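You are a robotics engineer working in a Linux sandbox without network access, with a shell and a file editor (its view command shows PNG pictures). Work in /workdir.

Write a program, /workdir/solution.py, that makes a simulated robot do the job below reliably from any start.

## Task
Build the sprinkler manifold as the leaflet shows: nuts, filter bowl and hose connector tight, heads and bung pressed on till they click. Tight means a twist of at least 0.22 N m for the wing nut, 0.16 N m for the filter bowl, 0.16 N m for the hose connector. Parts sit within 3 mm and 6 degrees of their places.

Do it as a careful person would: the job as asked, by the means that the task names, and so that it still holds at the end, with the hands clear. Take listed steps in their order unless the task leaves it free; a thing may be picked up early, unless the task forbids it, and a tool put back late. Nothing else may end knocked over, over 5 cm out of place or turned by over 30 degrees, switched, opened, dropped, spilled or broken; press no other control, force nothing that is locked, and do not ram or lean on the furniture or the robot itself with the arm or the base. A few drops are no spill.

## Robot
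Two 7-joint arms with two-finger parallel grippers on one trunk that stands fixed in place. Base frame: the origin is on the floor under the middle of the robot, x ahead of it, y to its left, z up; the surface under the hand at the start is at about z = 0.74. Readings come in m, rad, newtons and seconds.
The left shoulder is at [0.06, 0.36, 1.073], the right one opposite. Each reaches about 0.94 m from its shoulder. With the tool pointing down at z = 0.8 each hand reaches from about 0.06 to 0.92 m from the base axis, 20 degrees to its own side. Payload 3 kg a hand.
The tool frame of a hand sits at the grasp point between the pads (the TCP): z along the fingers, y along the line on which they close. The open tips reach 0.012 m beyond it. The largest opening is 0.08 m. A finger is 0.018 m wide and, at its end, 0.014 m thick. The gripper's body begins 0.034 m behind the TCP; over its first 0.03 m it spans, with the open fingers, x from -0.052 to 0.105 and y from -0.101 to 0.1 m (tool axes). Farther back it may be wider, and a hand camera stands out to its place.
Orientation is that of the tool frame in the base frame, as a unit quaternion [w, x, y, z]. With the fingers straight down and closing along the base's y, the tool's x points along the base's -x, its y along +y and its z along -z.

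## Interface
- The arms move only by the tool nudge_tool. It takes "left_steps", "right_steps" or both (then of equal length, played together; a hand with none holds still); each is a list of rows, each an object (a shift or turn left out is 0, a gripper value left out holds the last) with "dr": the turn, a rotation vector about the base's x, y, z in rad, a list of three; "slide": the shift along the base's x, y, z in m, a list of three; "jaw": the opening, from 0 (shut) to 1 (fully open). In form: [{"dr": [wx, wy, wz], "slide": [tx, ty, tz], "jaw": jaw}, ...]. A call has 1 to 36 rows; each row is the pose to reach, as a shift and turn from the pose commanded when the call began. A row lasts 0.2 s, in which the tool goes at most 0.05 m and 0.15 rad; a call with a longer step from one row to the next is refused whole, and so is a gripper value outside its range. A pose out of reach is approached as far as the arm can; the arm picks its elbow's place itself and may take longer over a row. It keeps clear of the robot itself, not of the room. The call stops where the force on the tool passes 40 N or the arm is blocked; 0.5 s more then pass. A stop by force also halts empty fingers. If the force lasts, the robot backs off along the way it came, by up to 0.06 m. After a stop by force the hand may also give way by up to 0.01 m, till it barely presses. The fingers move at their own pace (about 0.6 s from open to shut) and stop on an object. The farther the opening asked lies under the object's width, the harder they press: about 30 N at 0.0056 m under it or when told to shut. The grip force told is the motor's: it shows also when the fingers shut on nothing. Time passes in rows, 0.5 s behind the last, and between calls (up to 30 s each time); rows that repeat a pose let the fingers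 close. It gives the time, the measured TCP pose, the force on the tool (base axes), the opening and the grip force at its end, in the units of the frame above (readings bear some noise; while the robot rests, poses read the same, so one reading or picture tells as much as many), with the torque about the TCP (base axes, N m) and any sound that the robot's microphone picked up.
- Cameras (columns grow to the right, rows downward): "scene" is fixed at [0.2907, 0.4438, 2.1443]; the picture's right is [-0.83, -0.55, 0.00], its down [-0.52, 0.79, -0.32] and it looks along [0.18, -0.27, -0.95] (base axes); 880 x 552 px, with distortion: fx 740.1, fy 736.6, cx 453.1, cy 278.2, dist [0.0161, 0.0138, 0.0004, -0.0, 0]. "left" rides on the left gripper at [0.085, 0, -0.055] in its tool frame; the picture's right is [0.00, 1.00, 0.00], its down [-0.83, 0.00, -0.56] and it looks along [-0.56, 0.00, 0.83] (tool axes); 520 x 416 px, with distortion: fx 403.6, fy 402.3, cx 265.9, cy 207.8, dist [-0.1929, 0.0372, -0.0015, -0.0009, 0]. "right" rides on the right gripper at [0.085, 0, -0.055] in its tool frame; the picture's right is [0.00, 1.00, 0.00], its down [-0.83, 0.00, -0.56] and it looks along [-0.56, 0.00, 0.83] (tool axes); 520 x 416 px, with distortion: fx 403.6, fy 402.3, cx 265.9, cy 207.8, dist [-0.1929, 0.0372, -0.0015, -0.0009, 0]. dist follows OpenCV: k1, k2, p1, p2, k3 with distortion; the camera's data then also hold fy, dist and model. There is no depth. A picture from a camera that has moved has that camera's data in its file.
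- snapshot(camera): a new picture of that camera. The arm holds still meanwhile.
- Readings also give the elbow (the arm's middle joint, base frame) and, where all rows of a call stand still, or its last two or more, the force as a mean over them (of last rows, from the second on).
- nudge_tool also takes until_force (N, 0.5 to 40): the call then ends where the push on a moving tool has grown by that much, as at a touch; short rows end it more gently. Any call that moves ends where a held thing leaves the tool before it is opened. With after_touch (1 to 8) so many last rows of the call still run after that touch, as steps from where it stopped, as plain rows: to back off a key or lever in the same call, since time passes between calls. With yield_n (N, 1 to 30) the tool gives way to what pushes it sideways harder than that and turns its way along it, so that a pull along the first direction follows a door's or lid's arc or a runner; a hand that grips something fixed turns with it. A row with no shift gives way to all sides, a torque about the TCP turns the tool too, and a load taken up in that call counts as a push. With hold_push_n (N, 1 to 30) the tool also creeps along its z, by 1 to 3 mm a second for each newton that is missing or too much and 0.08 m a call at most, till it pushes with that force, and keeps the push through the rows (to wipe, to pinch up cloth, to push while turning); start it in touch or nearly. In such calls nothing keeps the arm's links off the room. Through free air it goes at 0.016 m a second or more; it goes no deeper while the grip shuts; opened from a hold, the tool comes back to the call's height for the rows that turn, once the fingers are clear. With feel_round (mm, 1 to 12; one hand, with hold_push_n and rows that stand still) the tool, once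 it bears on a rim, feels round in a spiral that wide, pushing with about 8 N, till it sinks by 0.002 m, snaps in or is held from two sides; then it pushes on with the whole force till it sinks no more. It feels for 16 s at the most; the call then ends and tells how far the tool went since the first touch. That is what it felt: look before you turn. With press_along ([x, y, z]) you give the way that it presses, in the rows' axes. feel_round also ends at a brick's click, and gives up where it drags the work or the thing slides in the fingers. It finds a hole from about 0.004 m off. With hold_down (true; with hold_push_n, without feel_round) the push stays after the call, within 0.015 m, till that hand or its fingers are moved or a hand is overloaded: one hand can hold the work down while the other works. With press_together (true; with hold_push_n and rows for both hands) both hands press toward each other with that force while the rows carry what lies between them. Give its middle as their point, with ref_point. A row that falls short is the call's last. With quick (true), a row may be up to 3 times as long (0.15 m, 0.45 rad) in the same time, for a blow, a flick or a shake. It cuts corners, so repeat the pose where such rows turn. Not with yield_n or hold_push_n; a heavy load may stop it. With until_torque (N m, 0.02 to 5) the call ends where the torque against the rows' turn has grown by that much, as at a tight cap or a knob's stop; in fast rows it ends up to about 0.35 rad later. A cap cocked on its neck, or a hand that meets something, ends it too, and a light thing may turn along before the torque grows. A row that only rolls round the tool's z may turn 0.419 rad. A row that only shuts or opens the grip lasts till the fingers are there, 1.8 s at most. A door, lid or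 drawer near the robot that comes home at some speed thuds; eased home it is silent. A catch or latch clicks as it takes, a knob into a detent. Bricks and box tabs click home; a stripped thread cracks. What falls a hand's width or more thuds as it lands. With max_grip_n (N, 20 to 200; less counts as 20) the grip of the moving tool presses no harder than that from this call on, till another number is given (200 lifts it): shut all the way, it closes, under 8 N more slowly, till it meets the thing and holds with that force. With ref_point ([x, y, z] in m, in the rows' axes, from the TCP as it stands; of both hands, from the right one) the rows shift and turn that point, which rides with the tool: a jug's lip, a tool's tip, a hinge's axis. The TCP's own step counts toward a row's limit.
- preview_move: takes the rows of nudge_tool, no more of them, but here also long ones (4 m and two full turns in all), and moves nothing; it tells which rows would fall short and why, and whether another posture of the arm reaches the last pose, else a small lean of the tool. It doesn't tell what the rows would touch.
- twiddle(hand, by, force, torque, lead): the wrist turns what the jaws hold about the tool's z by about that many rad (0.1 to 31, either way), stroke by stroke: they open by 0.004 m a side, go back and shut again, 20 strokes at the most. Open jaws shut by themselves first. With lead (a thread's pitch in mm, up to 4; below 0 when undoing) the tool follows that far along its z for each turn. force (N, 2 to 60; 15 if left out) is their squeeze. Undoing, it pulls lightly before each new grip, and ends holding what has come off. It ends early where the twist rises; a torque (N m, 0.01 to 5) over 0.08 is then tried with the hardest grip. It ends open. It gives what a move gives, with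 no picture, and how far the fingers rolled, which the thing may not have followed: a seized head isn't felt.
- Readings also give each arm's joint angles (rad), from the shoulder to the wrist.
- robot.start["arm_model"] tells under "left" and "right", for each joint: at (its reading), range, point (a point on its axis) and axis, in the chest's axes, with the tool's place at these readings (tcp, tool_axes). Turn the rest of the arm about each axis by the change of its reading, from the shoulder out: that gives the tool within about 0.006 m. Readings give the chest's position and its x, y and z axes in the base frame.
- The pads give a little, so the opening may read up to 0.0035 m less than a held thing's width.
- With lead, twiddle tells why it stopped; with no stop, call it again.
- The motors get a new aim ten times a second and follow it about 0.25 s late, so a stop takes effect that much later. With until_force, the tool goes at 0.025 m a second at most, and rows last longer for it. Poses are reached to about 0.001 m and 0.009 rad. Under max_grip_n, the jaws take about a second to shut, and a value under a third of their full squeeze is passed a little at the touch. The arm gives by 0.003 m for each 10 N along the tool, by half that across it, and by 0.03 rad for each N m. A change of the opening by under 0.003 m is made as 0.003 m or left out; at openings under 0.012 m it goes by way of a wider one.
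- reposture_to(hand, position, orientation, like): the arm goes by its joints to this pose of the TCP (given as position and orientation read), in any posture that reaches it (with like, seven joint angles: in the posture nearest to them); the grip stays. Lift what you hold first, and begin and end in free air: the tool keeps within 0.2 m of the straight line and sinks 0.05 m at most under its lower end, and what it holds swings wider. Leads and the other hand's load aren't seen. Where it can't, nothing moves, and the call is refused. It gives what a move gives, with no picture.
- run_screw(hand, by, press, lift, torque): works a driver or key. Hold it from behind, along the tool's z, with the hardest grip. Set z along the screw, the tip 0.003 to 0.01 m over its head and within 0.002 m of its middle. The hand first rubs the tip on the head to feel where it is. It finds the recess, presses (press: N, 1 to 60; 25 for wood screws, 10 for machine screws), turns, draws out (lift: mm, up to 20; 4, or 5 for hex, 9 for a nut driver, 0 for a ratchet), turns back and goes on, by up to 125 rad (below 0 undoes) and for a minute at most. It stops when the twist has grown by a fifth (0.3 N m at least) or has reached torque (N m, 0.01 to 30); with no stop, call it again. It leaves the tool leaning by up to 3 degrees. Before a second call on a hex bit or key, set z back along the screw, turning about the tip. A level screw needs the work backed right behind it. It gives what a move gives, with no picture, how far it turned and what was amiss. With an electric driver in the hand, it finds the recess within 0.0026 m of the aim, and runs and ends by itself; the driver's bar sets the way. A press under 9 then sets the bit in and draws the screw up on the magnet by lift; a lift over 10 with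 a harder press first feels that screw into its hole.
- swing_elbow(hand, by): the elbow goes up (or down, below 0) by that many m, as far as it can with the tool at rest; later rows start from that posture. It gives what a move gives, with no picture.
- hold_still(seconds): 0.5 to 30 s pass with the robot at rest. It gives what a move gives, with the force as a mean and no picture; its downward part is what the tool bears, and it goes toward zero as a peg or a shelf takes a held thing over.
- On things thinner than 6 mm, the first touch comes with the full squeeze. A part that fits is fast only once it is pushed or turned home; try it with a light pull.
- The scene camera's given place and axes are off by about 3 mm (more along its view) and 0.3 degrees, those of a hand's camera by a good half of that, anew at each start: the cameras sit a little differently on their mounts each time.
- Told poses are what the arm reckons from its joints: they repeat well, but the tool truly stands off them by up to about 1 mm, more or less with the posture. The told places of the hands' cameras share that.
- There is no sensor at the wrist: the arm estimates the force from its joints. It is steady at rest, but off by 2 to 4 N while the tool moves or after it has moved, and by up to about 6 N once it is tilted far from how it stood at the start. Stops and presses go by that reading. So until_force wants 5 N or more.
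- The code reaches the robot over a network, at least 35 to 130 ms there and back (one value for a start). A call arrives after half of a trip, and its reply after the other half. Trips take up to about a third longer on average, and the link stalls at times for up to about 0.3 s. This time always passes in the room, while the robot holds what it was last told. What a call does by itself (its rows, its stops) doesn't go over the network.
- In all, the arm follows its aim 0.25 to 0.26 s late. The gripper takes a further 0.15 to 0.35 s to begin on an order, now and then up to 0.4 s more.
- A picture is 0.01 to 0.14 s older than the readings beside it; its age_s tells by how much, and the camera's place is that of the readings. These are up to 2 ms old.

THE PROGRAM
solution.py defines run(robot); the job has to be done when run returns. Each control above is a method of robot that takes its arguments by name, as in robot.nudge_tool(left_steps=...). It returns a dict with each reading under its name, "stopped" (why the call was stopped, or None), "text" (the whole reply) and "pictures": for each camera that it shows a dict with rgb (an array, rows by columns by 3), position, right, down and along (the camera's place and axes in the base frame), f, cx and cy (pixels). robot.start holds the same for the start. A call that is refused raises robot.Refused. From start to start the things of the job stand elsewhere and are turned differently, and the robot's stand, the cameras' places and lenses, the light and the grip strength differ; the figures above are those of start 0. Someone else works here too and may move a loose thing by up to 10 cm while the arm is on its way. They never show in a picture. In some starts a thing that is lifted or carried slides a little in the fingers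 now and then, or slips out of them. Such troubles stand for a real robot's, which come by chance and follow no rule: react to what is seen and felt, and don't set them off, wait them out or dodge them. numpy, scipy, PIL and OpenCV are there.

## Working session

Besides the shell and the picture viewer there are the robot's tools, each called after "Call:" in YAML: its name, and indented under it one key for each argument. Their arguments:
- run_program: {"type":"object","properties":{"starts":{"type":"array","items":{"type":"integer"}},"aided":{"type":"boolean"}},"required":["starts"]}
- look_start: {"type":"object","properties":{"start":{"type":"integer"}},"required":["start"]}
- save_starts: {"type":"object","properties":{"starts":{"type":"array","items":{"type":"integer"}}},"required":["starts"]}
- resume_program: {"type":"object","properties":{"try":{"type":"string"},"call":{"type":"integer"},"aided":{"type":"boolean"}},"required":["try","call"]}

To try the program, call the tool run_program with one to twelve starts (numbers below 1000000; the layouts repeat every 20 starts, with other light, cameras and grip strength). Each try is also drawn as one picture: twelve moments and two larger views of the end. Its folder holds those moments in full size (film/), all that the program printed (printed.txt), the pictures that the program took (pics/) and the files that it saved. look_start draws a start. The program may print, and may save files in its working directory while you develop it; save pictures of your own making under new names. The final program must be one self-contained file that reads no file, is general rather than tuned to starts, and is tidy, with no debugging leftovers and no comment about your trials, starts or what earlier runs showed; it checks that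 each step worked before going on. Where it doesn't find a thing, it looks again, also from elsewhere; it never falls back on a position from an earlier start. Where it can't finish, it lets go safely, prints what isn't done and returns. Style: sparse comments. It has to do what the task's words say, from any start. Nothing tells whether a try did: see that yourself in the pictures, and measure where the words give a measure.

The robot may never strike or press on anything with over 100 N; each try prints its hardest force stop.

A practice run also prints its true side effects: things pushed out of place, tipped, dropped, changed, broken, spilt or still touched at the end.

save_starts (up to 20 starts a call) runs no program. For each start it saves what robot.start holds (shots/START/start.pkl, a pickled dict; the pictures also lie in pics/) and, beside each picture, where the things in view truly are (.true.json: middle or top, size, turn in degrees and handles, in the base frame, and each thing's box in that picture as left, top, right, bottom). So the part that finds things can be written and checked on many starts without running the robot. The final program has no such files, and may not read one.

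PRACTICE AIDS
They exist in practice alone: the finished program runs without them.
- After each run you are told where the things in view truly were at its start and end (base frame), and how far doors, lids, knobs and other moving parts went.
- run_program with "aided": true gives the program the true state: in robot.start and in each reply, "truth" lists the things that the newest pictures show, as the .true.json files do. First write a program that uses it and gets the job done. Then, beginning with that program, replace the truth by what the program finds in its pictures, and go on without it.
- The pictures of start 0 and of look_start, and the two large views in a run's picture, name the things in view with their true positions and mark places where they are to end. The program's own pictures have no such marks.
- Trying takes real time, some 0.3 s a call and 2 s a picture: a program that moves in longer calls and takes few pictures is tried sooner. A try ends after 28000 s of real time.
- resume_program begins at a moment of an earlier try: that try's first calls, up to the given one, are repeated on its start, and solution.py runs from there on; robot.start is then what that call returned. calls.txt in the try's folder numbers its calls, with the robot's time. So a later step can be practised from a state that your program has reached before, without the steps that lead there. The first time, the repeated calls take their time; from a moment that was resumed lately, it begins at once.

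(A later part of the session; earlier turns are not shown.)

```bash
cd /workdir && ls && wc -l src/*.py && cat build.sh && cat src/a_base.py src/b_shapes.py
```

```text
build.sh
c1.py
cal.pkl
cfg.json
dev.py
e1.py
e2.py
e3.py
ed.py
lib0.py
mont.py
old
pics
py
runs
shots
show.py
solution.py
src
start0
t1.py
t2.py
t3.py
t4.py
t5.py
t6.py
t7.py
v
vis.py
x0.py
x1.py
x2.py
  135 src/a_base.py
  191 src/b_shapes.py
  178 src/c_sight.py
  155 src/d_find.py
  121 src/e_bench.py
   59 src/f_room.py
  129 src/g_arm.py
  279 src/h_plan.py
  482 src/i_job.py
   73 src/z_dev.py
 1802 total
#!/bin/bash
# ./build.sh [final] ; cfg.json: {"resume": path, "stop": part name}
cd /workdir
if [ "$1" == final ]; then cat src/[a-y]_*.py | grep -v '#DEV$' | sed -E 's/^    (.*)  #DEVINDENT$/\1/' > solution.py
else cat src/*.py > solution.py; echo "${1:-{\}}" > cfg.json; fi
python3 -c "compile(open('solution.py').read(),'s','exec')"
"""Builds the sprinkler manifold in the order of its leaflet."""
from dataclasses import dataclass
from functools import cached_property, partial
from itertools import combinations

import cv2
import numpy as np
from scipy.ndimage import gaussian_filter1d
from scipy.spatial import ConvexHull
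from scipy.spatial.transform import Rotation

MM = 0.001
UP = np.array([0.0, 0.0, 1.0])
DOWNWARD = np.diag([-1.0, 1.0, -1.0])
TABLE_Z, MAT_Z = 0.740, 0.752
CAMERA_AT = np.array([0.085, 0.0, -0.055])
CAMERA_ALONG = np.array([-0.56, 0.0, 0.83])
FORK_GAP, FORK_HEIGHT = 8 * MM, 11.5 * MM


class Trouble(Exception):
    """A step did not work out."""


def note(*a):  #DEV
    print(*[np.round(x, 2) if isinstance(x, (np.ndarray, float)) else x for x in a])  #DEV
np.set_printoptions(suppress=True, linewidth=250)  #DEV
# ---------------------------------------------------------------- geometry (metres and degrees)

def turn(vector):
    return Rotation.from_rotvec(vector).as_matrix()


def rotvec(matrix):
    return Rotation.from_matrix(matrix).as_rotvec()


def norm(v):
    return np.linalg.norm(v, axis=-1)


def unit(v):
    return v / np.maximum(norm(v), 1e-12)[..., None]


def wrap(degrees, period=360.0):
    return (degrees + period / 2) % period - period / 2


def heading(v):
    return np.degrees(np.arctan2(v[..., 1], v[..., 0]))


def level(yaw):
    yaw = np.radians(yaw)
    return np.stack([np.cos(yaw), np.sin(yaw), 0 * yaw], -1)


def about_z(yaw):
    return turn(np.multiply.outer(np.radians(yaw), UP))


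def attitude(yaw, tilt):
    """Axes whose z is tilted toward the yaw and whose y stays level."""
    return about_z(yaw) @ turn([0, np.radians(tilt), 0])


class Pose:
    def __init__(self, p=(0.0, 0.0, 0.0), R=np.eye(3)):
        self.p, self.R = np.array(p, float), np.array(R, float)

    def __call__(self, points):
        return np.asarray(points, float) @ self.R.T + self.p

    def __mul__(self, other):
        return Pose(self(other.p), self.R @ other.R)

    def inverse(self):
        return Pose(-self.p @ self.R, self.R.T)

    def shifted(self, by):
        return Pose(self.p + by, self.R)

    @property
    def axis(self):
        return self.R[:, 2]

    @property
    def yaw(self):
        return heading(self.R[:, 1]) - 90

    @property
    def tilt(self):
        return np.degrees(np.arccos(np.clip(self.R[2, 2], -1, 1)))


def stance(p, yaw, pitch=0.0):
    """A tool pose as x, y, z, unwrapped yaw and the level vector by which the fingers lean.

    A positive pitch points the fingers along the yaw and lowers the camera.
    """
    yaw, pitch = np.broadcast_arrays(np.array(yaw, float), pitch)
    lean = level(yaw)[..., :2] * pitch[..., None]
    return np.concatenate([np.broadcast_to(p, yaw.shape + (3,)), yaw[..., None], lean], -1)


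def tool_axes(s):
    return turn(np.radians(np.stack([s[..., 5], -s[..., 4], 0 * s[..., 3]], -1))) @ about_z(s[..., 3]) @ DOWNWARD


def tool_pose(s):
    return Pose(s[:3], tool_axes(s))


def moved(s, by):
    return s + np.r_[by, 0, 0, 0]


def reaching(point, pad, yaw, pitch):
    """Stances that bring a point of the tool to a point of the room."""
    s = stance(point, yaw, pitch)
    s[..., :3] -= tool_axes(s) @ pad
    return s


def between(stations, step, angle):
    """Stances from the first station (left out) through the others."""
    path = []
    for a, b in zip(stations, stations[1:]):
        way = b - a
        count = int(np.ceil(max(norm(way[:3]) / step, (abs(way[3]) + norm(way[4:])) / angle, 1e-6)))
        path += [a + way * k / count for k in range(1, count + 1)]


# ---------------------------------------------------------------- shapes (drawn in mm)

def ring(radius, z, x=0.0, y=0.0, count=32):
    a = (np.arange(count) + 0.5) * 2 * np.pi / count
    return np.column_stack([x + radius * np.cos(a), y + radius * np.sin(a), np.full(count, float(z))])


def drum(radius, bottom, top, *more, x=0.0, y=0.0):
    return np.vstack([ring(r, z, x, y) for r, z in ((radius, bottom), (radius, top), *more)])


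def barrel(radius, left, right, height):
    return drum(radius, left, right)[:, [2, 1, 0]] + [0, 0, height]


def brick(xs, ys, zs):
    return np.array([(x, y, z) for x in xs for y in ys for z in zs], float)


def thinned(points, cell):
    return points[np.unique((points / cell).round(), axis=0, return_index=True)[1]]


class Shape:
    """A union of convex pieces; marks are level circles drawn on them, such as bores."""

    def __init__(self, *pieces, marks=(), step=1.5 * MM):
        self.pieces = [np.array(piece, float) * MM for piece in pieces]
        self.marks, self.step = marks, step
        self.hulls = [ConvexHull(piece) for piece in self.pieces]
        self.planes = [np.unique(hull.equations.round(7), axis=0) for hull in self.hulls]
        self.corners = np.vstack(self.pieces)
        self.middle = (self.corners.min(0) + self.corners.max(0)) / 2
        self.radius = norm(self.corners - self.middle).max()
        self.height = self.corners[:, 2].max()

    @cached_property
    def edges(self):
        """Points on the edges, each with its direction and the normals of its two faces."""
        edges = []
        for hull in self.hulls:
            normals = hull.equations[:, :3]
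            for i, (corners, others) in enumerate(zip(hull.simplices, hull.neighbors)):
                for k, j in enumerate(others):
                    if j > i and normals[i] @ normals[j] < 0.9999:
                        a, b = hull.points[np.delete(corners, k)]
                        count, way = int(np.ceil(norm(b - a) / self.step)), unit(b - a)
                        edges += [(a + (b - a) * (n + 0.5) / count, way, normals[i], normals[j]) for n in range(count)]
        for mark, facing in self.marks:
            for a, b in zip(mark * MM, np.roll(mark, 1, 0) * MM):
                edges.append(((a + b) / 2, unit(b - a), facing * UP, facing * UP))
        edges = np.array(edges)
        depth = np.min([(edges[:, 0] @ e[:, :3].T + e[:, 3]).max(1) for e in self.planes], 0)
        return edges[depth > -0.3 * MM]

    @cached_property
    def skin(self):
        points = []
        for hull in self.hulls:
            for a, b, c in hull.points[hull.simplices]:
                count = int(max(norm(b - a), norm(c - a), norm(c - b)) / (3 * self.step)) + 1
                m, n = np.triu_indices(count + 1)
                points.append(a + (np.outer(m, b - a) + np.outer(count - n, c - a)) / count)
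        return np.vstack([thinned(np.vstack(points), 3 * self.step), thinned(self.corners, 2 * MM)])

    def outline(self, eye):
        """Points and directions of the edges that face the eye."""
        view = eye - self.edges[:, 0]
        first, second = ((view * self.edges[:, k]).sum(1) > 0 for k in (2, 3))
        cosine = (self.edges[:, 2] * self.edges[:, 3]).sum(1)
        crease = (cosine < 0.75) | (cosine > 0.99995)
        return self.edges[(first != second) | (crease & first), :2].transpose(1, 0, 2)

    def hides(self, points, eye, margin):
        hidden = np.zeros(len(points), bool)
        way = eye - points
        near = norm(np.cross(self.middle - points, unit(way))) < self.radius + abs(margin)
        if near.any():
            for e in self.planes:
                gap, slope = points[near] @ e[:, :3].T + e[:, 3] - margin, way[near] @ e[:, :3].T
                cross = -gap / np.where(np.abs(slope) < 1e-9, 1e-9, slope)
                enter = np.where(slope < -1e-9, cross, 0).max(1).clip(0)
                hidden[near] |= enter < np.where(slope < -1e-9, 1, cross).min(1).clip(None, 1)
        return hidden


PORTS = dict(connector=-138, filter=-80, long=-20, short=35, medium=90, bung=140)
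RISERS = dict(short=(80, "green"), medium=(100, "blue"), long=(120, "red"))
PORT_TOP, SLAB_TOP, STUD_TOP, LUG_TOP = 46, 25, 47, 6
STUD_X, STUD_Y, LUG_Y = 46, -35.7, -36
WING = [(6, 3.0), (12.3, 4.8), (17.2, 12.8), (16.2, 19.2), (10.5, 19.2), (6, 9.2)]

SLAB = Shape(brick((-169.7, 169.7), (-54.7, 54.7), (0, SLAB_TOP - 1.4)),
             *(drum(2.5, SLAB_TOP - 2, STUD_TOP, x=x, y=STUD_Y) for x in (-STUD_X, STUD_X)))
PIPE = Shape(barrel(12.5, -150, 150, 16),
             *(barrel(15.5, x - 17.5, x + 17.5, 16) for x in PORTS.values()),
             *(drum(14.5, 15, PORT_TOP, x=x) for name, x in PORTS.items() if name != "filter"),
             drum(23, 31, 35.6, x=PORTS["filter"]), drum(16.6, 25, PORT_TOP, x=PORTS["filter"]),
             *(brick((x - 12, x + 12), (-48, 0), (0, LUG_TOP)) for x in (-STUD_X, STUD_X)),
             marks=[(ring(12.3 if name == "filter" else 10.3, PORT_TOP, x), 1) for name, x in PORTS.items()]
             + [(ring(3.6, LUG_TOP, x, LUG_Y, 16), 1) for x in (-STUD_X, STUD_X)])
NUT = Shape(drum(7.3, 0, 9.5), *([(x, s * y, z) for y, z in WING for x in (-1.8, 1.8)] for s in (-1, 1)), step=MM)
SCREEN = Shape(drum(11.8, 0, 53, (10.8, 54)))
BOWL = Shape(drum(21, 0, 61, (17, 64)), marks=[(ring(17.3, 0), -1)])
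CONNECTOR = Shape(drum(10, 0, 14), drum(16, 13, 26), drum(8, 25, 44, (6.5, 48)))
BUNG = Shape(drum(10, 0, 14), drum(14.5, 13, 24.5, (13, 26)))
GROMMET = Shape(drum(10, 0, 14), drum(14.5, 13, 23), marks=[(ring(6.2, 23), 1), (ring(6.2, 0), -1)])
HEAD = Shape(drum(8.5, 0, 14), drum(13, 13, 22, (4, 26)), marks=[(ring(4.6, 0), -1)])
BLOCK = Shape(brick((-85, 85), (-25, 25), (0, 24)))

# These three are drawn round the slab's middle.
MAT = Shape(brick((-450, 450), (-206, 386), (-12, 0)))
TABLE = Shape(brick((-750, 750), (-222, 500), (-40, -12)))
LEAFLET = Shape([(x, y, z) for x in (-214, 214) for y, z in ((166, 0), (316, 274), (330, 0))])

FINGER = Shape(brick((-9, 9), (0, 14.5), (-6, 12)),
               np.vstack([brick((-9, 9), (6, 14.5), (6,)), brick((-10.5, 10.5), (11, 25.5), (-22, -34))]))
HAND = Shape(np.vstack([brick((-21, 21), (-102, 102), (-34,)), brick((-32, 32), (-102, 102), (-95,))]),
             brick((-53, -28), (-18, 18), (-46, -82)),
             brick((-13, 13), (-13, 13), (-13, 13)) @ turn([0, -0.594, 0]).T + [92, 0, -65],
             np.vstack([brick((22, 32), (-6, 6), (-88,)), brick((85, 95), (-6, 6), (-60,)), [(85, 0, -75)]]),
             drum(46, -95, -160), step=2 * MM)


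def riser_shape(length):
    return Shape(drum(5.75, 0, 19), drum(12, 18, 26), drum(6.75, 25, length - 9), drum(4.4, length - 10, length))


class Thing:
    def __init__(self, name, shape, pose=None, colour=None):
        self.name, self.shape, self.pose, self.colour = name, shape, pose, colour

    @property
    def centre(self):
        return self.pose(self.shape.middle)

    @property
    def bottom(self):
        return self.pose(self.shape.corners)[:, 2].min()

    def at(self, pose):
        twin = object.__new__(type(self))
        twin.__dict__.update(self.__dict__, pose=pose)
        return twin


class Part(Thing):
    """A loose part. Lengths are given in mm.

    seat: its foot's place on the pipe; rim: the height of what it goes into or over.
    grip, side_grip: the height on its axis and the width at which it is taken standing and lying.
    rise: how far the fingers may reach below the grip; lying: its tilt on its side.
    """

    def __init__(self, name, shape, colour, seat, rim, grip, rise=9, side_grip=None, lying=90, pitch=32, push=0):
        super().__init__(name, shape, None, colour)
        self.seat, self.rim, self.rise = np.array(seat) * MM, rim * MM, rise * MM
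        self.grip, self.side_grip = np.array(grip) * MM, np.array(side_grip or grip) * MM
        self.lying, self.pitch, self.push = lying, pitch, push
        self.round = shape not in (NUT, PIPE)
        self.handle = Pose([PORTS["long"] * MM, 0, 0], about_z(90)) if shape is PIPE else Pose()
        self.mounted = False


def parts_in_order():
    def port(name, z):
        return PORTS[name], 0, z

    parts = [Part("pipe", PIPE, "brown", (0, 0, 0), STUD_TOP - SLAB_TOP, (39.5, 29), rise=6.5)]
    parts += [Part(f"{side} wing nut", NUT, "pale", (x, LUG_Y, LUG_TOP), STUD_TOP - SLAB_TOP, (14.5, 33), rise=7.5)
              for side, x in (("left", -STUD_X), ("right", STUD_X))]
    parts += [Part("filter screen", SCREEN, "yellow", port("filter", 36), PORT_TOP, (45, 23.5)),
              Part("filter bowl", BOWL, "black", port("filter", 36), PORT_TOP, (50, 42), side_grip=(45, 42)),
              Part("bung", BUNG, "pale", port("bung", 32.4), PORT_TOP, (20, 28), rise=5.5, push=34),
              Part("hose connector", CONNECTOR, "orange", port("connector", 32), PORT_TOP, (38, 16),
                   side_grip=(19.5, 31))]
    parts += [Part(f"{name} riser's grommet", GROMMET, "black", port(name, 33), PORT_TOP, (19, 29), rise=4.5,
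                   lying=79, push=28) for name in RISERS]
    parts += [Part(f"{name} riser", riser_shape(length), "pale", port(name, 37), 56, (length - 24, 13.5),
                   lying=90 + np.degrees(5.25 / (length - 35)), pitch=56, push=30)
              for name, (length, _) in RISERS.items()]
    parts += [Part(f"{colour} head", HEAD, colour, port(name, length + 28), length + 37, (17.5, 25),
                   lying=75, pitch=48, push=32) for name, (length, colour) in RISERS.items()]
    return parts


def fingers(tool, opening):
    return [Thing("finger", FINGER, tool * Pose([0, side * opening / 2, 0], about_z(90 - 90 * side)))
            for side in (1, -1)]
```

```bash
cd /workdir && cat src/c_sight.py src/d_find.py
```

```text
# ---------------------------------------------------------------- pictures and model fits

def twisted(pose, twist, pivot):
    R = turn(twist[3:])
    return Pose(R @ (pose.p - pivot) + pivot + twist[:3], R @ pose.R)


def freedom(slide=(0, 0, 0), spin=(0, 0, 0), axes=np.eye(3)):
    """Rows of twists, each as large as its motion is uncertain (mm and degrees)."""
    rows = np.kron(np.eye(2), axes.T) * np.r_[np.array(slide) * MM, np.radians(spin)][:, None]
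    return rows[norm(rows) > 0]


def covered(points, eye, things, margin):
    hidden = np.zeros(len(points), bool)
    for thing in things:
        back = thing.pose.inverse()
        hidden |= thing.shape.hides(back(points), back(eye), margin)
    return hidden


class Shot:
    def __init__(self, picture, mount=Pose(), blinds=()):
        axes = np.column_stack([picture[key] for key in ("right", "down", "along")])
        self.told = Pose(picture["position"], Rotation.from_matrix(axes).as_matrix())
        self.pose = self.told * mount
        self.K = np.array([[picture["f"], 0, picture["cx"]], [0, picture["fy"], picture["cy"]], [0, 0, 1]])
        self.dist = np.array(picture["dist"], float)
        self.rgb = np.ascontiguousarray(picture["rgb"])
        self.size = self.rgb.shape[1::-1]
        self.blinds = list(blinds)
        soft = cv2.GaussianBlur(np.sqrt(self.rgb.astype(np.float32) + 4), (0, 0), 0.7)
        self.slopes = [cv2.Scharr(soft, -1, dx, 1 - dx) / 32 for dx in (1, 0)]
        self.bench, self.colours = None, {}

    def project(self, points):
        local = self.pose.inverse()(points)
        xy = local[..., :2] / np.maximum(local[..., 2:], 0.005)
        xy = xy / np.maximum(1, norm(xy)[..., None] / 1.3)
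        x, y = xy[..., 0], xy[..., 1]
        k1, k2, p1, p2, k3 = self.dist
        r = x * x + y * y
        gain = 1 + r * (k1 + r * (k2 + r * k3))
        bent = [x * gain + 2 * p1 * x * y + p2 * (r + 2 * x * x), y * gain + p1 * (r + 2 * y * y) + 2 * p2 * x * y]
        return np.stack(bent, -1) * np.diag(self.K)[:2] + self.K[:2, 2]

    def rays(self, pixels):
        xy = cv2.undistortPoints(np.array(pixels, float).reshape(-1, 1, 2), self.K, self.dist)[:, 0]
        return (np.c_[xy, np.ones(len(xy))] @ self.pose.R.T).reshape(np.shape(pixels)[:-1] + (3,))

    def ground(self, pixels, z):
        rays = self.rays(pixels)
        return self.pose.p + rays * (z - self.pose.p[2]) / np.minimum(rays[..., 2:], -0.01)

    def inside(self, pixels, border=2):
        return ((pixels >= border) & (pixels < np.array(self.size) - 1 - border)).all(-1)

    def faces(self, thing):
        corners = thing.pose(thing.shape.corners[::3])
        return self.inside(self.project(corners)).any() and self.pose.inverse()(corners)[:, 2].min() > 0.02

    def clear(self, points, things):
        return ~(covered(points, self.pose.p, things, -0.3 * MM) | covered(points, self.pose.p, self.blinds, MM))

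    def shows(self, thing, others):
        """The share of a thing's visible surface that has its colour, and the share of its front that is visible."""
        points = thing.pose(thing.shape.skin)
        points = points[~covered(points, self.pose.p, [thing], -0.3 * MM)]
        pixels = self.project(points)
        keep = self.inside(pixels) & self.clear(points, others)
        columns, rows = pixels[keep].round().astype(int).T
        return self.colours[thing.colour][rows, columns].sum() / max(1, keep.sum()), keep.mean()

    def draw(self, things, grow=0, corner=0, size=None):
        mask = np.zeros((self.size if size is None else size)[::-1], np.uint8)
        for thing in things:
            pixels = (16 * (self.project(thing.pose(thing.shape.corners)) - corner)).round().astype(np.int32)
            for piece in np.split(pixels, np.cumsum([len(piece) for piece in thing.shape.pieces])[:-1]):
                cv2.fillConvexPoly(mask, cv2.convexHull(piece), 1, shift=4)
        return (cv2.dilate(mask, np.ones((2 * grow + 1,) * 2, np.uint8)) if grow else mask) > 0

    def contour(self, thing, others):
        """Visible edge points of a thing: in space, in the picture, and their normals there."""
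        points, ways = thing.shape.outline(thing.pose.inverse()(self.pose.p))
        points, ways = thing.pose(points), ways @ thing.pose.R.T
        keep = self.inside(self.project(points), 3)
        points, ways = points[keep], ways[keep]
        keep = self.clear(points, [thing, *others])
        points, ways = points[keep], ways[keep]
        pixels = self.project(points)
        return points, pixels, unit(self.project(points + ways * 1e-4) - pixels)[:, ::-1] * [1, -1]

    def edginess(self, pixels, normals, offsets):
        spots = (pixels[:, None] + normals[:, None] * offsets[:, None]).astype(np.float32)
        gx, gy = (cv2.remap(g, spots, None, cv2.INTER_CUBIC, borderMode=cv2.BORDER_CONSTANT) for g in self.slopes)
        nx, ny = normals[:, 0, None, None], normals[:, 1, None, None]
        across = norm(gx * nx + gy * ny)
        strength = across - 0.6 * norm(gx * ny - gy * nx) - 0.5 * gaussian_filter1d(across, 7, axis=1)
        return np.maximum(strength, 0)

    def shifts(self, points, normals, twists, pivot):
        """How far each twist moves each point along its normal, in pixels."""
        moves = twists[:, None, :3] + np.cross(twists[:, None, 3:], points - pivot)
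        return (((self.project(points + moves * 0.01) - self.project(points)) * normals).sum(-1) / 0.01).T


def align(strength, offsets, J, before, noise=2.0):
    """The step that brings contour points onto edges, and how well they then lie there."""
    step = np.zeros(J.shape[1])
    peak = strength / (strength.max(1, keepdims=True) + 0.12)
    if offsets[-1] > 3:
        n, some = min(3, len(step)), np.arange(0, len(J), len(J) // 200 + 1)
        span = np.minimum(offsets[-1] / np.maximum(np.abs(J[:, :n]).max(0), 1e-6), 4)
        grids = [np.linspace(-1, 1, count) for count in (21, 21, 11)[:n]]
        trials = np.stack(np.meshgrid(*grids), -1).reshape(-1, n) * span
        cells = ((trials @ J[some, :n].T - offsets[0]) * 2).round().astype(int).clip(0, len(offsets) - 1)
        votes = gaussian_filter1d(peak, 2, axis=1)[some, cells].mean(1)
        step[:n] = trials[np.argmax(votes - 0.002 * ((trials + before[:n]) ** 2).sum(1))]
    for width in (2.0, 1.6, 1.3, 1.1, 1.0, 0.9, 0.8, 0.8, 0.8, 0.8):
        weights = peak ** 2 * np.exp(-0.5 * ((offsets - (J @ step)[:, None]) / width) ** 2)
        total = weights.sum(1) + 1e-9
        trust = total / (total + 0.5) / noise ** 2
        step = np.linalg.solve((J.T * trust) @ J + np.eye(len(step)), (J.T * trust) @ (weights @ offsets / total) - before)
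    cells = ((J @ step - offsets[0]) * 2).round().astype(int).clip(0, len(offsets) - 1)
    found = strength[np.arange(len(J)), cells]
    return step, found / (found + 0.1)


def fit(thing, shots, twists, others=(), reach=(8, 3, 3)):
    """Moves a thing within its freedom till its edges lie on those seen; returns pose and score."""
    pivot, total, score = thing.centre, np.zeros(len(twists)), 0.0
    pose = thing.pose
    for pixels_off in reach:
        offsets = np.arange(-pixels_off, pixels_off + 0.1, 0.5)
        strengths, Js = [], []
        for shot in shots:
            points, pixels, normals = shot.contour(thing.at(pose), others)
            if len(points):
                strengths.append(shot.edginess(pixels, normals, offsets))
                Js.append(shot.shifts(points, normals, twists, pivot))
        if sum(map(len, Js)) < 12:
            return thing.pose, 0.0
        step, found = align(np.vstack(strengths), offsets, np.vstack(Js), total)
        total, score = total + step, found.mean()
        pose = twisted(thing.pose, total @ twists, pivot)
    return pose, score


def calibrate(shots, things, others, mount):
    """Finds how a hand camera sits from pictures taken with the wrist turned; also moves the things."""
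    lens = freedom((1.7, 1.7, 2.2), (0.17, 0.17, 0.17))
    loose = freedom((5, 5, 0), (0, 0, 2))
    starts, pivots = [t.pose for t in things], [t.centre for t in things]
    total, scores = np.zeros(6 + 3 * len(things)), []
    total[:6] = np.r_[mount.p, rotvec(mount.R)] / np.diag(lens)
    for pixels_off in (7, 5, 3, 3, 3):
        offsets = np.arange(-pixels_off, pixels_off + 0.1, 0.5)
        strengths, Js = [], []
        for shot in shots:
            for k, thing in enumerate(things):
                points, pixels, normals = shot.contour(thing, [t for t in [*things, *others] if t is not thing])
                if len(points):
                    J = np.zeros((len(points), len(total)))
                    J[:, :6] = -shot.shifts(points, normals, lens @ np.kron(np.eye(2), shot.told.R.T), shot.told.p)
                    J[:, 6 + 3 * k:9 + 3 * k] = shot.shifts(points, normals, loose, pivots[k])
                    strengths.append(shot.edginess(pixels, normals, offsets))
                    Js.append(J)
        step, found = align(np.vstack(strengths), offsets, np.vstack(Js), total)
        scores = [part.mean() for part in np.split(found, np.cumsum([len(J) for J in Js])[:-1])]
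        total = total + step
        mount = twisted(Pose(), total[:6] @ lens, np.zeros(3))
        for shot in shots:
            shot.pose = shot.told * mount
        for k, thing in enumerate(things):
            thing.pose = twisted(starts[k], total[6 + 3 * k:9 + 3 * k] @ loose, pivots[k])
    return mount, min(scores)


# ---------------------------------------------------------------- finding things

def colour_classes(rgb, mat):
    """Sorts pixels by their tint and lightness against the mat's."""
    tone = np.log(rgb / mat)
    light, red, blue = tone[..., 1], tone[..., 0] - tone[..., 1], tone[..., 2] - tone[..., 1]
    plain = (blue < 0.33) & (np.abs(red) < 0.22)
    neutral, dull = plain & (blue - red > 0.075), plain & (blue - red > -0.12)
    orange = (red > 0.27) & (blue < -0.2) & (red - blue > 0.58)
    around = cv2.medianBlur(np.uint8(np.clip(128 + 100 * light[::4, ::4], 0, 255)), 25)
    shaded = dull & (light < cv2.resize(around / 100 - 1.28, light.shape[::-1]) - 0.22)
    return dict(red=(red > 0.38) & (red + blue > 0.4), green=(red < -0.22) & (blue < -0.1),
                blue=(red < -0.15) & (blue > 0.33), orange=orange,
                yellow=(red + blue < -0.1) & (np.abs(red) < 0.24),
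                brown=(red + 0.7 * blue > 0.08) & (red < 0.42) & (light < -0.25) & ~orange,
                wood=(red > 0.06) & (red < 0.3) & (blue < 0),
                black=(dull & (light < -0.85)) | (neutral & (light < -0.7)),
                pale=(neutral | (shaded & (blue - red > 0.035))) & (light > -1.0),
                doubtful=(neutral | (shaded & (blue - red > -0.05))) & (light > -1.0))


MISTAKEN_FOR = dict(pale=("pale", "black", "brown", "blue"), black=("pale", "black", "brown", "wood"),
                    brown=("wood", "orange", "red"), wood=("brown", "orange"))


class Clues:
    """What a picture says of where a thing of some colour may be, given the things that are known."""

    def __init__(self, shot, colour, known):
        self.shot = shot
        blind = shot.draw(shot.blinds, 3) | ~shot.bench
        similar = MISTAKEN_FOR.get(colour, ())
        self.mine = shot.colours[colour] & ~blind & ~shot.draw([t for t in known if t.colour in (None, *similar)], 2)
        self.other = ~(self.mine | blind | shot.draw(known, 2) | (shot.colours["doubtful"] & bool(similar)))

    def window(self, thing, spare):
        """The thing's outline in a window round it, and the picture's clues there."""
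        pixels = self.shot.project(thing.pose(thing.shape.corners))
        border = int(spare * np.ptp(pixels, axis=0).min()) + 2
        low, high = pixels.min(0).astype(int) - border, pixels.max(0).astype(int) + border + 1
        clues = np.zeros((2, *(high - low)[::-1]), bool)
        (left, top), (right, bottom) = np.clip([low, high], 0, self.shot.size)
        if left < right and top < bottom:
            for copy, whole in zip(clues, (self.mine, self.other)):
                copy[top - low[1]:bottom - low[1], left - low[0]:right - low[0]] = whole[top:bottom, left:right]
        return self.shot.draw([thing], 0, low, high - low), *clues, border

    def count(self, thing):
        """Pixels of its colour and of others within its outline, of its colour just outside, and in all."""
        if not self.shot.faces(thing):
            return np.zeros(4)
        inside, mine, other, border = self.window(thing, 0.25)
        near = cv2.dilate(inside.astype(np.uint8), np.ones((2 * border - 1,) * 2, np.uint8)) > 0
        return np.array([(inside & mine).sum(), (inside & other).sum(), (near & ~inside & mine).sum(), inside.sum()])

    def slide(self, thing):
        """Shifts a thing to where its outline covers the most of its colour; also tells how much that is."""
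        inside, mine, other, border = self.window(thing, 0.6)
        pattern = inside[border:-border, border:-border].astype(np.float32)
        votes = cv2.matchTemplate(mine.astype(np.float32) - other, pattern, cv2.TM_CCORR)
        shifts = np.stack(np.meshgrid(*[np.arange(-border, border + 1)] * 2), -1).reshape(-1, 2)
        shift = shifts[np.argmax(votes.ravel() - 0.02 * norm(shifts))]
        goal = self.shot.ground(self.shot.project(thing.centre) + shift, thing.centre[2])
        return votes.max(), thing.at(thing.pose.shifted(goal - thing.centre))

    def blobs(self, thing):
        """The middles of patches of its colour that are about as large as the thing."""
        _, _, stats, middles = cv2.connectedComponentsWithStats(self.mine.astype(np.uint8))
        areas, middles = stats[1:, 4], middles[1:]
        distance = norm(self.shot.ground(middles, MAT_Z + 0.02) - self.shot.pose.p) if len(areas) else 0
        areas = areas * (distance / self.shot.K[0, 0]) ** 2
        a, b, c = np.sort(np.ptp(thing.shape.corners, axis=0))
        fitting = (areas > 0.2 * a * b) & (areas < 4 * b * c)
        return [(self, pixel, self.shot.ground(pixel, MAT_Z + 0.015)) for pixel in middles[fitting]]

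    def cut(self, pixel):
        """How far out a pixel lies, where things are more likely cut off."""
        return np.abs(pixel / self.shot.size - (0.5, 0.42)).max()


def overlap(thing, clues):
    """How well outline and colour agree, and the largest share of the thing that a picture shows."""
    counts = np.array([c.count(thing) for c in clues])
    shares = counts / np.maximum(counts[:, 3:], 1)
    hit, missed, beside, _ = shares.sum(0)
    return hit / (hit + missed + beside + 0.05), (shares[:, 0] + shares[:, 1]).max()


def resting(thing, yaw, tilt, centre, support):
    R = attitude(yaw, tilt)
    z = support - ((thing.shape.corners - thing.shape.middle) @ R[2]).min()
    return thing.at(Pose(np.array([*centre[:2], z]) - R @ thing.shape.middle, R))


def rests(thing):
    """The yaws and tilts in which a thing may lie about."""
    if not isinstance(thing, Part):
        return [(yaw, 0) for yaw in range(-118, -60, 4)]
    if thing.shape is PIPE:
        return [(yaw, 0) for yaw in range(0, 360, 5)]
    standing = [0] if thing.round else range(0, 180, 15)
    ends = (0,) if thing.shape is SCREEN or thing.name.endswith("riser") else (0, 180)
    return [(yaw, tilt) for tilt in ends for yaw in standing] + [(yaw, thing.lying) for yaw in range(0, 360, 15)]


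def refit(thing, shots, others, slide=3, spin=6, reach=(6, 3, 3)):
    """Fits the level place and the yaw of a resting thing."""
    turning = thing.pose.tilt % 179.9 > 1 or not getattr(thing, "round", False)
    pose, score = fit(thing, shots, freedom((slide, slide, 0), (0, 0, spin * turning)), others, reach)
    return thing.at(pose), score


def candidates(thing, clues, known, supports, near):
    """Scored guesses for a thing, one for each patch of its colour."""
    found, spent = [], []
    for c, pixel, place in sorted((blob for c in clues for blob in c.blobs(thing)), key=lambda blob: blob[0].cut(blob[1])):
        if near is not None and norm((place - near)[:2]) > 0.035 + thing.shape.radius:
            continue
        if any(c.shot.draw([guess], 3)[int(pixel[1]), int(pixel[0])] for guess in spent):
            continue
        guesses = []
        for yaw, tilt in rests(thing):
            rough = resting(thing, yaw, tilt, place, MAT_Z)
            rough = resting(thing, yaw, tilt, c.shot.ground(pixel, rough.centre[2]), MAT_Z)
            for support in supports(rough, 0.025):
                centre = c.shot.ground(pixel, rough.centre[2] + support - MAT_Z)
                guesses.append(c.slide(resting(thing, yaw, tilt, centre, support)))
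        guesses.sort(key=lambda pair: -pair[0])
        guesses = [c.slide(guess)[1] for rank, (_, guess) in enumerate(guesses) if rank < 10 or
                   (guess.pose.tilt % 179.9 < 1 and getattr(thing, "round", False))]
        guesses = [guess for guess in guesses if np.isclose(supports(guess, 0.006), guess.bottom, atol=MM).any()]
        guesses = sorted(((overlap(guess, clues)[0], guess) for guess in guesses), key=lambda pair: -pair[0])
        tried, scored = [], []
        for agreement, guess in guesses:
            if len(tried) < 5 and agreement > max(0.33, guesses[0][0] - 0.25) and not any(alike(guess, t) for t in tried):
                tried.append(guess)
                scored.append(judged(guess, clues, known))
        if scored:
            found.append(max(scored, key=lambda pair: pair[0]))
            spent += [found[-1][1]] * bool(found[-1][0] > 0.5)
    return found


def judged(guess, clues, known, **options):
    guess, edges = refit(guess, [c.shot for c in clues if c.shot.faces(guess)], known, **options)
    agreement, shown = overlap(guess, clues)
    return (agreement + edges) / 2 * min(1, shown / 0.6), guess


def alike(a, b):
    period = 180 if a.shape is NUT and a.pose.tilt % 179.9 < 1 else 360
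    return (abs(a.centre[2] - b.centre[2]) < MM and abs(a.pose.tilt - b.pose.tilt) < 1
            and abs(wrap(a.pose.yaw - b.pose.yaw, period)) < np.degrees(0.011 / a.shape.radius))
```

```bash
cd /workdir && cat src/e_bench.py src/f_room.py src/g_arm.py
```

```text
# ---------------------------------------------------------------- what is known of the bench

class Bench:
    def __init__(self):
        self.slab = Thing("slab", SLAB, None, "pale")
        self.block = Thing("riser block", BLOCK, None, "wood")
        self.frame = Pose([0.72, 0, MAT_Z], about_z(-90))
        self.parts = parts_in_order()
        self.pipe = self.parts[0]
        self.tints = {}

    def things(self, *but):
        things = [self.slab, self.block, *self.parts]
        if self.slab.pose:
            things.append(Thing("leaflet", LEAFLET, self.frame))
        return [thing for thing in things if thing.pose and thing.name not in [other.name for other in but]]

    def obstacles(self, *but):
        return self.things(*but) + [Thing("mat", MAT, self.frame), Thing("table", TABLE, self.frame)]

    def loose(self):
        return [part for part in self.parts if not part.mounted]

    def under(self, head):
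        return next(part for part in self.parts if part.name.endswith("riser") and part.seat[0] == head.seat[0])

    def goal(self, part):
        if part.shape is PIPE:
            return self.slab.pose * Pose([0, 0, SLAB_TOP * MM])
        return Pose(self.pipe.pose(part.seat), about_z(self.pipe.pose.yaw + 90))

    def see(self, camera, shot):
        """Adds colour classes to a shot, with the mat as the reference."""
        grid = np.stack(np.meshgrid(*[np.arange(1.5, n, 4) for n in shot.size]), -1)
        u, v, _ = cv2.resize(self.frame.inverse()(shot.ground(grid, MAT_Z)), shot.size).transpose(2, 0, 1)
        shot.bench = (np.abs(u) < 0.62) & (v > (-0.214 if self.slab.pose else -0.3)) & (v < 0.45)
        soft = cv2.GaussianBlur(shot.rgb.astype(np.float32), (0, 0), 0.8) + 8
        bare = soft[(np.abs(u) < 0.43) & (np.abs(v) < 0.19) & ~shot.draw(self.things() + shot.blinds, 5)][::5]
        if camera in self.tints:
            bare = bare[np.ptp(np.log(bare / self.tints[camera]), axis=1) < 0.09]
        else:
            bare = bare[bare[:, 1] >= np.median(bare[:, 1])]
        if len(bare) > 500 or camera not in self.tints:
            self.tints[camera] = np.median(bare[bare[:, 1] >= np.percentile(bare[:, 1], 20)], axis=0)
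        shot.colours = colour_classes(soft, self.tints[camera])
        return shot

    def astray(self, shots):
        """Loose parts that the shots should show but don't."""
        gone = []
        for part in (part for part in self.loose() if part.pose):
            views = [shot.shows(part, self.things(part)) for shot in shots if shot.faces(part)]
            views = [colour for colour, visible in views if visible > 0.7]
            if views and min(views) < 0.3:
                gone.append(part)
                note("  astray", part.name, views)  #DEV
        return gone

    def strangers(self, shots, near):
        """Whether the shots agree that something unknown lies near a place."""
        places = []
        for shot in shots:
            odd = np.any([shot.colours[part.colour] for part in self.parts[1:]], axis=0) & shot.bench
            odd &= ~shot.draw(self.things() + shot.blinds, 9)
            _, _, stats, middles = cv2.connectedComponentsWithStats(cv2.erode(odd.astype(np.uint8), np.ones((3, 3))))
            for area, place in zip(stats[1:, 4], shot.ground(middles, MAT_Z + 0.01)[1:]):
                if area * (norm(place - shot.pose.p) / shot.K[0, 0]) ** 2 > 110e-6 and norm(place - near) < 0.13:
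                    places.append(place)
        if places: note("  strangers", self.frame.inverse()(places) * 1000)  #DEV
        return bool(places)

    def supports(self, thing, doubt):
        """Heights on which a thing may rest, when its place is known to within some doubt."""
        if not isinstance(thing, Part):
            return [MAT_Z]
        sunk = thing.name.endswith("riser") and thing.pose.tilt < 1
        heights = []
        for pose, half, top in ((self.block.pose, (0.085, 0.025), 6 if sunk else 24),
                                (self.slab.pose, (0.17, 0.055), SLAB_TOP), (self.frame, (0.45, 1), 0)):
            beyond = (np.abs(pose.inverse()(thing.centre)[:2]) - half).max() if pose else 1
            if beyond < doubt:
                heights.append(MAT_Z + top * MM)
            if beyond < -doubt:
                return heights
        return heights + [TABLE_Z]

    def find(self, wanted, shots, least=0.5):
        """Places the wanted things that the shots show, the surest first."""
        for bar in (0.7, 0.62, least):
            missing = [thing for thing in wanted if not thing.pose]
            guesses, taken = [], []
            for shape, colour in dict.fromkeys((thing.shape, thing.colour) for thing in missing):
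                kin = [thing for thing in missing if thing.shape is shape and thing.colour == colour]
                guesses += [(score, guess, kin) for score, guess in self.guesses(kin[0], shots)]
            for score, guess, kin in sorted(guesses, key=lambda entry: -entry[0]):
                free = [thing for thing in kin if not thing.pose]
                if score > (bar if taken else least) and free and not any(same_patch(guess, t, shots) for t in taken):
                    free[0].pose = guess.pose
                    free[0].score = score  #DEV
                    taken.append(free[0])
            if not taken:
                break

    def guesses(self, thing, shots, near=None):
        known = self.things(thing)
        clues = [Clues(shot, thing.colour, known) for shot in shots]
        found = candidates(thing, clues, known, self.supports, near)
        if thing.name.endswith("riser") and self.block.pose:
            for hole in self.block.pose([(x, 0, 6 * MM) for x in (-0.06, 0, 0.06)]):
                if near is None or norm((hole - near)[:2]) < 0.03:
                    found.append(judged(thing.at(Pose(hole)), clues, known))
        return sorted(found, key=lambda pair: -pair[0])


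def same_patch(a, b, shots):
    if norm(a.centre - b.centre) > a.shape.radius + b.shape.radius + 0.03:
        return False
    masks = [(shot.draw([a]), shot.draw([b])) for shot in shots if shot.faces(a) and shot.faces(b)]
    return bool(masks) and min((m & n).sum() / max(1, min(m.sum(), n.sum())) for m, n in masks) > 0.45


# ---------------------------------------------------------------- room for the hand

class Relief:
    """Heights of things round a place, widened by each of some margins (mm)."""

    def __init__(self, things, centre, half=0.2, cell=MM, margins=(1, 2, 3, 5, 8)):
        self.origin, self.cell = np.array(centre[:2]) - half, cell
        count = int(2 * half / cell)
        top = np.zeros((count, count), np.float32)
        for thing in things:
            for piece, planes in zip(thing.shape.pieces, thing.shape.planes):
                cells = (thing.pose(piece)[:, :2] - self.origin) / cell
                (i, j), (k, m) = np.clip([cells.min(0) - 1, cells.max(0) + 2], 0, count).astype(int)
                xy = np.stack(np.mgrid[i:k, j:m], -1) * cell + self.origin
                normals = planes[:, :3] @ thing.pose.R.T
                side = xy @ normals[:, :2].T + planes[:, 3] - normals @ thing.pose.p - norm(normals[:, :2]) * cell / 2
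                rise = np.where(np.abs(normals[:, 2]) < 1e-6, 1e-6, normals[:, 2])
                upper, lower = (-side / rise)[..., rise > 0].min(-1), (-side / rise)[..., rise < 0].max(-1)
                upper = np.minimum(upper, thing.pose(piece)[:, 2].max())
                top[i:k, j:m] = np.maximum(top[i:k, j:m], np.where(upper >= lower, upper, 0))
        self.tops = {}
        for margin in margins:
            width = 2 * round(margin * MM / cell) + 1
            self.tops[margin] = cv2.dilate(top, cv2.getStructuringElement(cv2.MORPH_ELLIPSE, (width, width)))

    def gaps(self, points, margin):
        cells = ((points[..., :2] - self.origin) / self.cell + 0.5).astype(int).clip(0, len(self.tops[margin]) - 1)
        return (points[..., 2] - self.tops[margin][cells[..., 0], cells[..., 1]]).min(-1)

    def room(self, points, rise):
        """For each cloud of points the widest margin it keeps sideways; rise is the share kept below."""
        room, left = np.zeros(len(points)), np.arange(len(points))
        for margin in self.tops:
            left = left[self.gaps(points[left], margin) > (0.6 + rise * margin) * MM]
            room[left] = margin
        return room


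def overall_relief(things):
    return Relief(things, (0.7, 0), 0.8, 4 * MM, (12, 32, 64))


def placed(points, stances):
    axes = tool_axes(stances).transpose(0, 2, 1).astype(np.float32)
    return points.astype(np.float32) @ axes + stances[:, None, :3].astype(np.float32)


def finger_skin(opening):
    return np.vstack([finger.pose(FINGER.skin) for finger in fingers(Pose(), opening)])


def pad_point(pitch, rise):
    """The middle of a pad at a height over its lowest corner, in the tool frame."""
    sin, cos = np.sin(np.radians(abs(pitch))) + 1e-6, np.cos(np.radians(pitch))
    rise = min(rise / MM, 9 * (sin + cos)) + 0.01
    inset = (min(18, rise / sin) + max(0, (rise - 18 * cos) / sin)) / 2
    return np.array([np.copysign(9 - inset, pitch) if inset < 9 else 0, 0, 12 - (rise - inset * sin) / cos]) * MM


# ---------------------------------------------------------------- arms

def stance_of(pose, near_yaw):
    lean = unit(pose.axis[:2]) * np.degrees(np.arccos(np.clip(-pose.R[2, 2], -1, 1)))
    upright = turn(np.radians([-lean[1], lean[0], 0])) @ pose.R
    return np.array([*pose.p, near_yaw + wrap(heading(upright[:, 1]) - 90 - near_yaw), *lean])


class Arm:
    def __init__(self, robot, side):
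        self.robot, self.side = robot, side
        self.sign = 1 if side == "left" else -1
        model = robot.start["arm_model"][side]
        chest = Pose(robot.start["chest position"], np.array(robot.start["chest axes"]).T)
        self.q0, self.limits = np.array(model["at"]), np.array(model["range"])
        self.points, self.axes = chest(model["point"]), unit(np.array(model["axis"]) @ chest.R.T)
        self.home = chest * Pose(model["tcp"], np.array(model["tool_axes"]).T)
        self.shoulder = self.points[0]
        self.mount = Pose()
        self.part = self.hold = None
        self.touching = self.parked = False
        self.read(robot.start)
        self.at, self.doubt = stance_of(self.pose, 0), 1.0

    def read(self, reply):
        w, x, y, z = reply[self.side + "_orientation"]
        self.pose = Pose(reply[self.side + "_position"], Rotation.from_quat([x, y, z, w]).as_matrix())
        self.opening = reply[self.side + "_opening"]
        self.force = np.array(reply[self.side + "_force"])
        self.torque = np.array(reply[self.side + "_ft_torque"])
        self.elbow = np.array(reply[self.side + "_elbow"])
        self.stopped = reply["stopped"] or ""
        self.snapped = any(sound in str(reply.get("heard", "")) for sound in ("snap", "click"))
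        self.reply = reply  #DEV
        if reply.get("heard"): note("   heard", reply["heard"], reply["t"])  #DEV

    @property
    def load(self):
        return [self.part.at(self.pose * self.hold)] if self.part else []

    def bearing(self, p):
        return heading(np.asarray(p) - self.shoulder)

    def yaws(self, p, step, through=0.0):
        """The yaws within the wrist's range at a place."""
        middle = self.bearing(p) - 45 * self.sign
        yaws = through + step * np.arange(-720 // step, 720 // step)
        return yaws[np.abs(yaws - middle) < 165]

    def forward(self, q):
        n = len(q)
        R, t = np.tile(np.eye(3), (n, 1, 1)), np.zeros((n, 3))
        points, axes = np.zeros((n, 7, 3)), np.zeros((n, 7, 3))
        for j in range(7):
            points[:, j], axes[:, j] = R @ self.points[j] + t, R @ self.axes[j]
            R = R @ turn(np.outer(q[:, j] - self.q0[j], self.axes[j]))
            t = points[:, j] - R @ self.points[j]
        return R @ self.home.p + t, R @ self.home.R, points, axes

    def postures(self, stances):
        """How strained the elbow-up posture is for each stance (over 1: unusable), and points in the wrist."""
        p, goal = stances[:, :3], tool_axes(stances)
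        swing = self.bearing(p - 0.2 * goal[:, :, 2])
        q = np.tile([0.0, 0.5, 0.0, 1.7, 0.0, 0.9, 0.0], (len(p), 1))
        q[:, 0] = np.radians(swing) * self.axes[0, 2]
        q[:, 6] = np.radians(stances[:, 3] - swing) * np.sign(self.axes[6, 2])
        ease = np.array([1, 1, 0.15, 1, 1, 1, 1])
        for _ in range(20):
            tcp, R, points, axes = self.forward(q)
            error = np.hstack([p - tcp, 0.2 * rotvec(goal @ R.transpose(0, 2, 1))])
            J = np.concatenate([np.cross(axes, tcp[:, None] - points), 0.2 * axes], 2) * ease[:, None]
            step = (J @ np.linalg.solve(J.transpose(0, 2, 1) @ J + 2e-4 * np.eye(6), error[..., None]))[..., 0] * ease
            q += step / np.maximum(1, np.abs(step).max(1, keepdims=True) / 0.4)
            q[:, 3] = np.maximum(q[:, 3], 0.55)
        margin = np.minimum(q - self.limits[:, 0], self.limits[:, 1] - q).min(1)
        strain = np.max([norm(error) / MM, (0.5 - margin) / 0.36, (1.0 - q[:, 3]) / 0.3,
                         (0.75 - q[:, 5]) / 0.4, (np.abs(q[:, 4]) - 1.0) / 0.6], axis=0)
        wrist = points[:, 5]
        self.q = q  #DEV
        return strain, np.stack([p - 0.2 * goal[:, :, 2], wrist + 0.05 * axes[:, 5], wrist - 0.05 * axes[:, 5],
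                                 0.7 * wrist + 0.3 * points[:, 3]], 1)

    def send(self, path, jaw=None, **options):
        """Rows count from the commanded pose, which is tracked here and corrected by the readings."""
        turns = rotvec(tool_axes(path) @ tool_axes(self.at).T)
        rows = [{"slide": (s[:3] - self.at[:3]).tolist(), "dr": dr.tolist()} for s, dr in zip(path, turns)]
        if jaw is not None:
            rows[0]["jaw"] = float(np.clip(jaw / 0.08, 0, 1))
        self.parked = False
        self.read(self.robot.nudge_tool(**{self.side + "_steps": rows}, **options))
        nearest = path[np.argmin(np.abs(wrap(path[:, 3] - stance_of(self.pose, 0)[3])) + 0.001 * -np.arange(len(path)))]
        measured = stance_of(self.pose, nearest[3])
        error = measured - path[-1]
        if not self.stopped and (norm(error[:3]) > 0.012 or norm(error[3:]) > 4):
            self.stopped = "it fell short"
        if self.stopped or "hold_push_n" in options:
            self.at, self.doubt = measured, 1.0
        else:
            share = 0 if self.touching else self.doubt / (self.doubt + 1)
            self.at, self.doubt = path[-1] + share * error, self.doubt * (1 - share) + 0.03
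        if "left the tool" in self.stopped and self.part:
            raise Trouble(f"the {self.part.name} slipped out of the hand")

    def move(self, *stations, jaw=None, step=0.03, angle=7.5, **options):
        """Goes through the stations; returns whether a touch or a twist that was asked for stopped it."""
        path = between([self.at, *stations], step, angle)
        for first in range(0, len(path), 36):
            self.send(path[first:first + 36], jaw, **options)
            if "asked" in self.stopped:
                return True
            if self.stopped:
                raise Trouble(f"the {self.side} arm was stopped: {self.stopped}")
        return False

    def rise(self, by, **options):
        return self.move(moved(self.at, by * UP), **options)

    def roll(self, yaw):
        self.move(np.r_[self.at[:3], yaw, self.at[4:]], angle=20)

    def jaws(self, opening, **options):
        self.send(self.at[None], opening, **options)

    def let_go(self, opening):
        self.part = self.hold = None
        self.jaws(opening)
        self.touching = False
```

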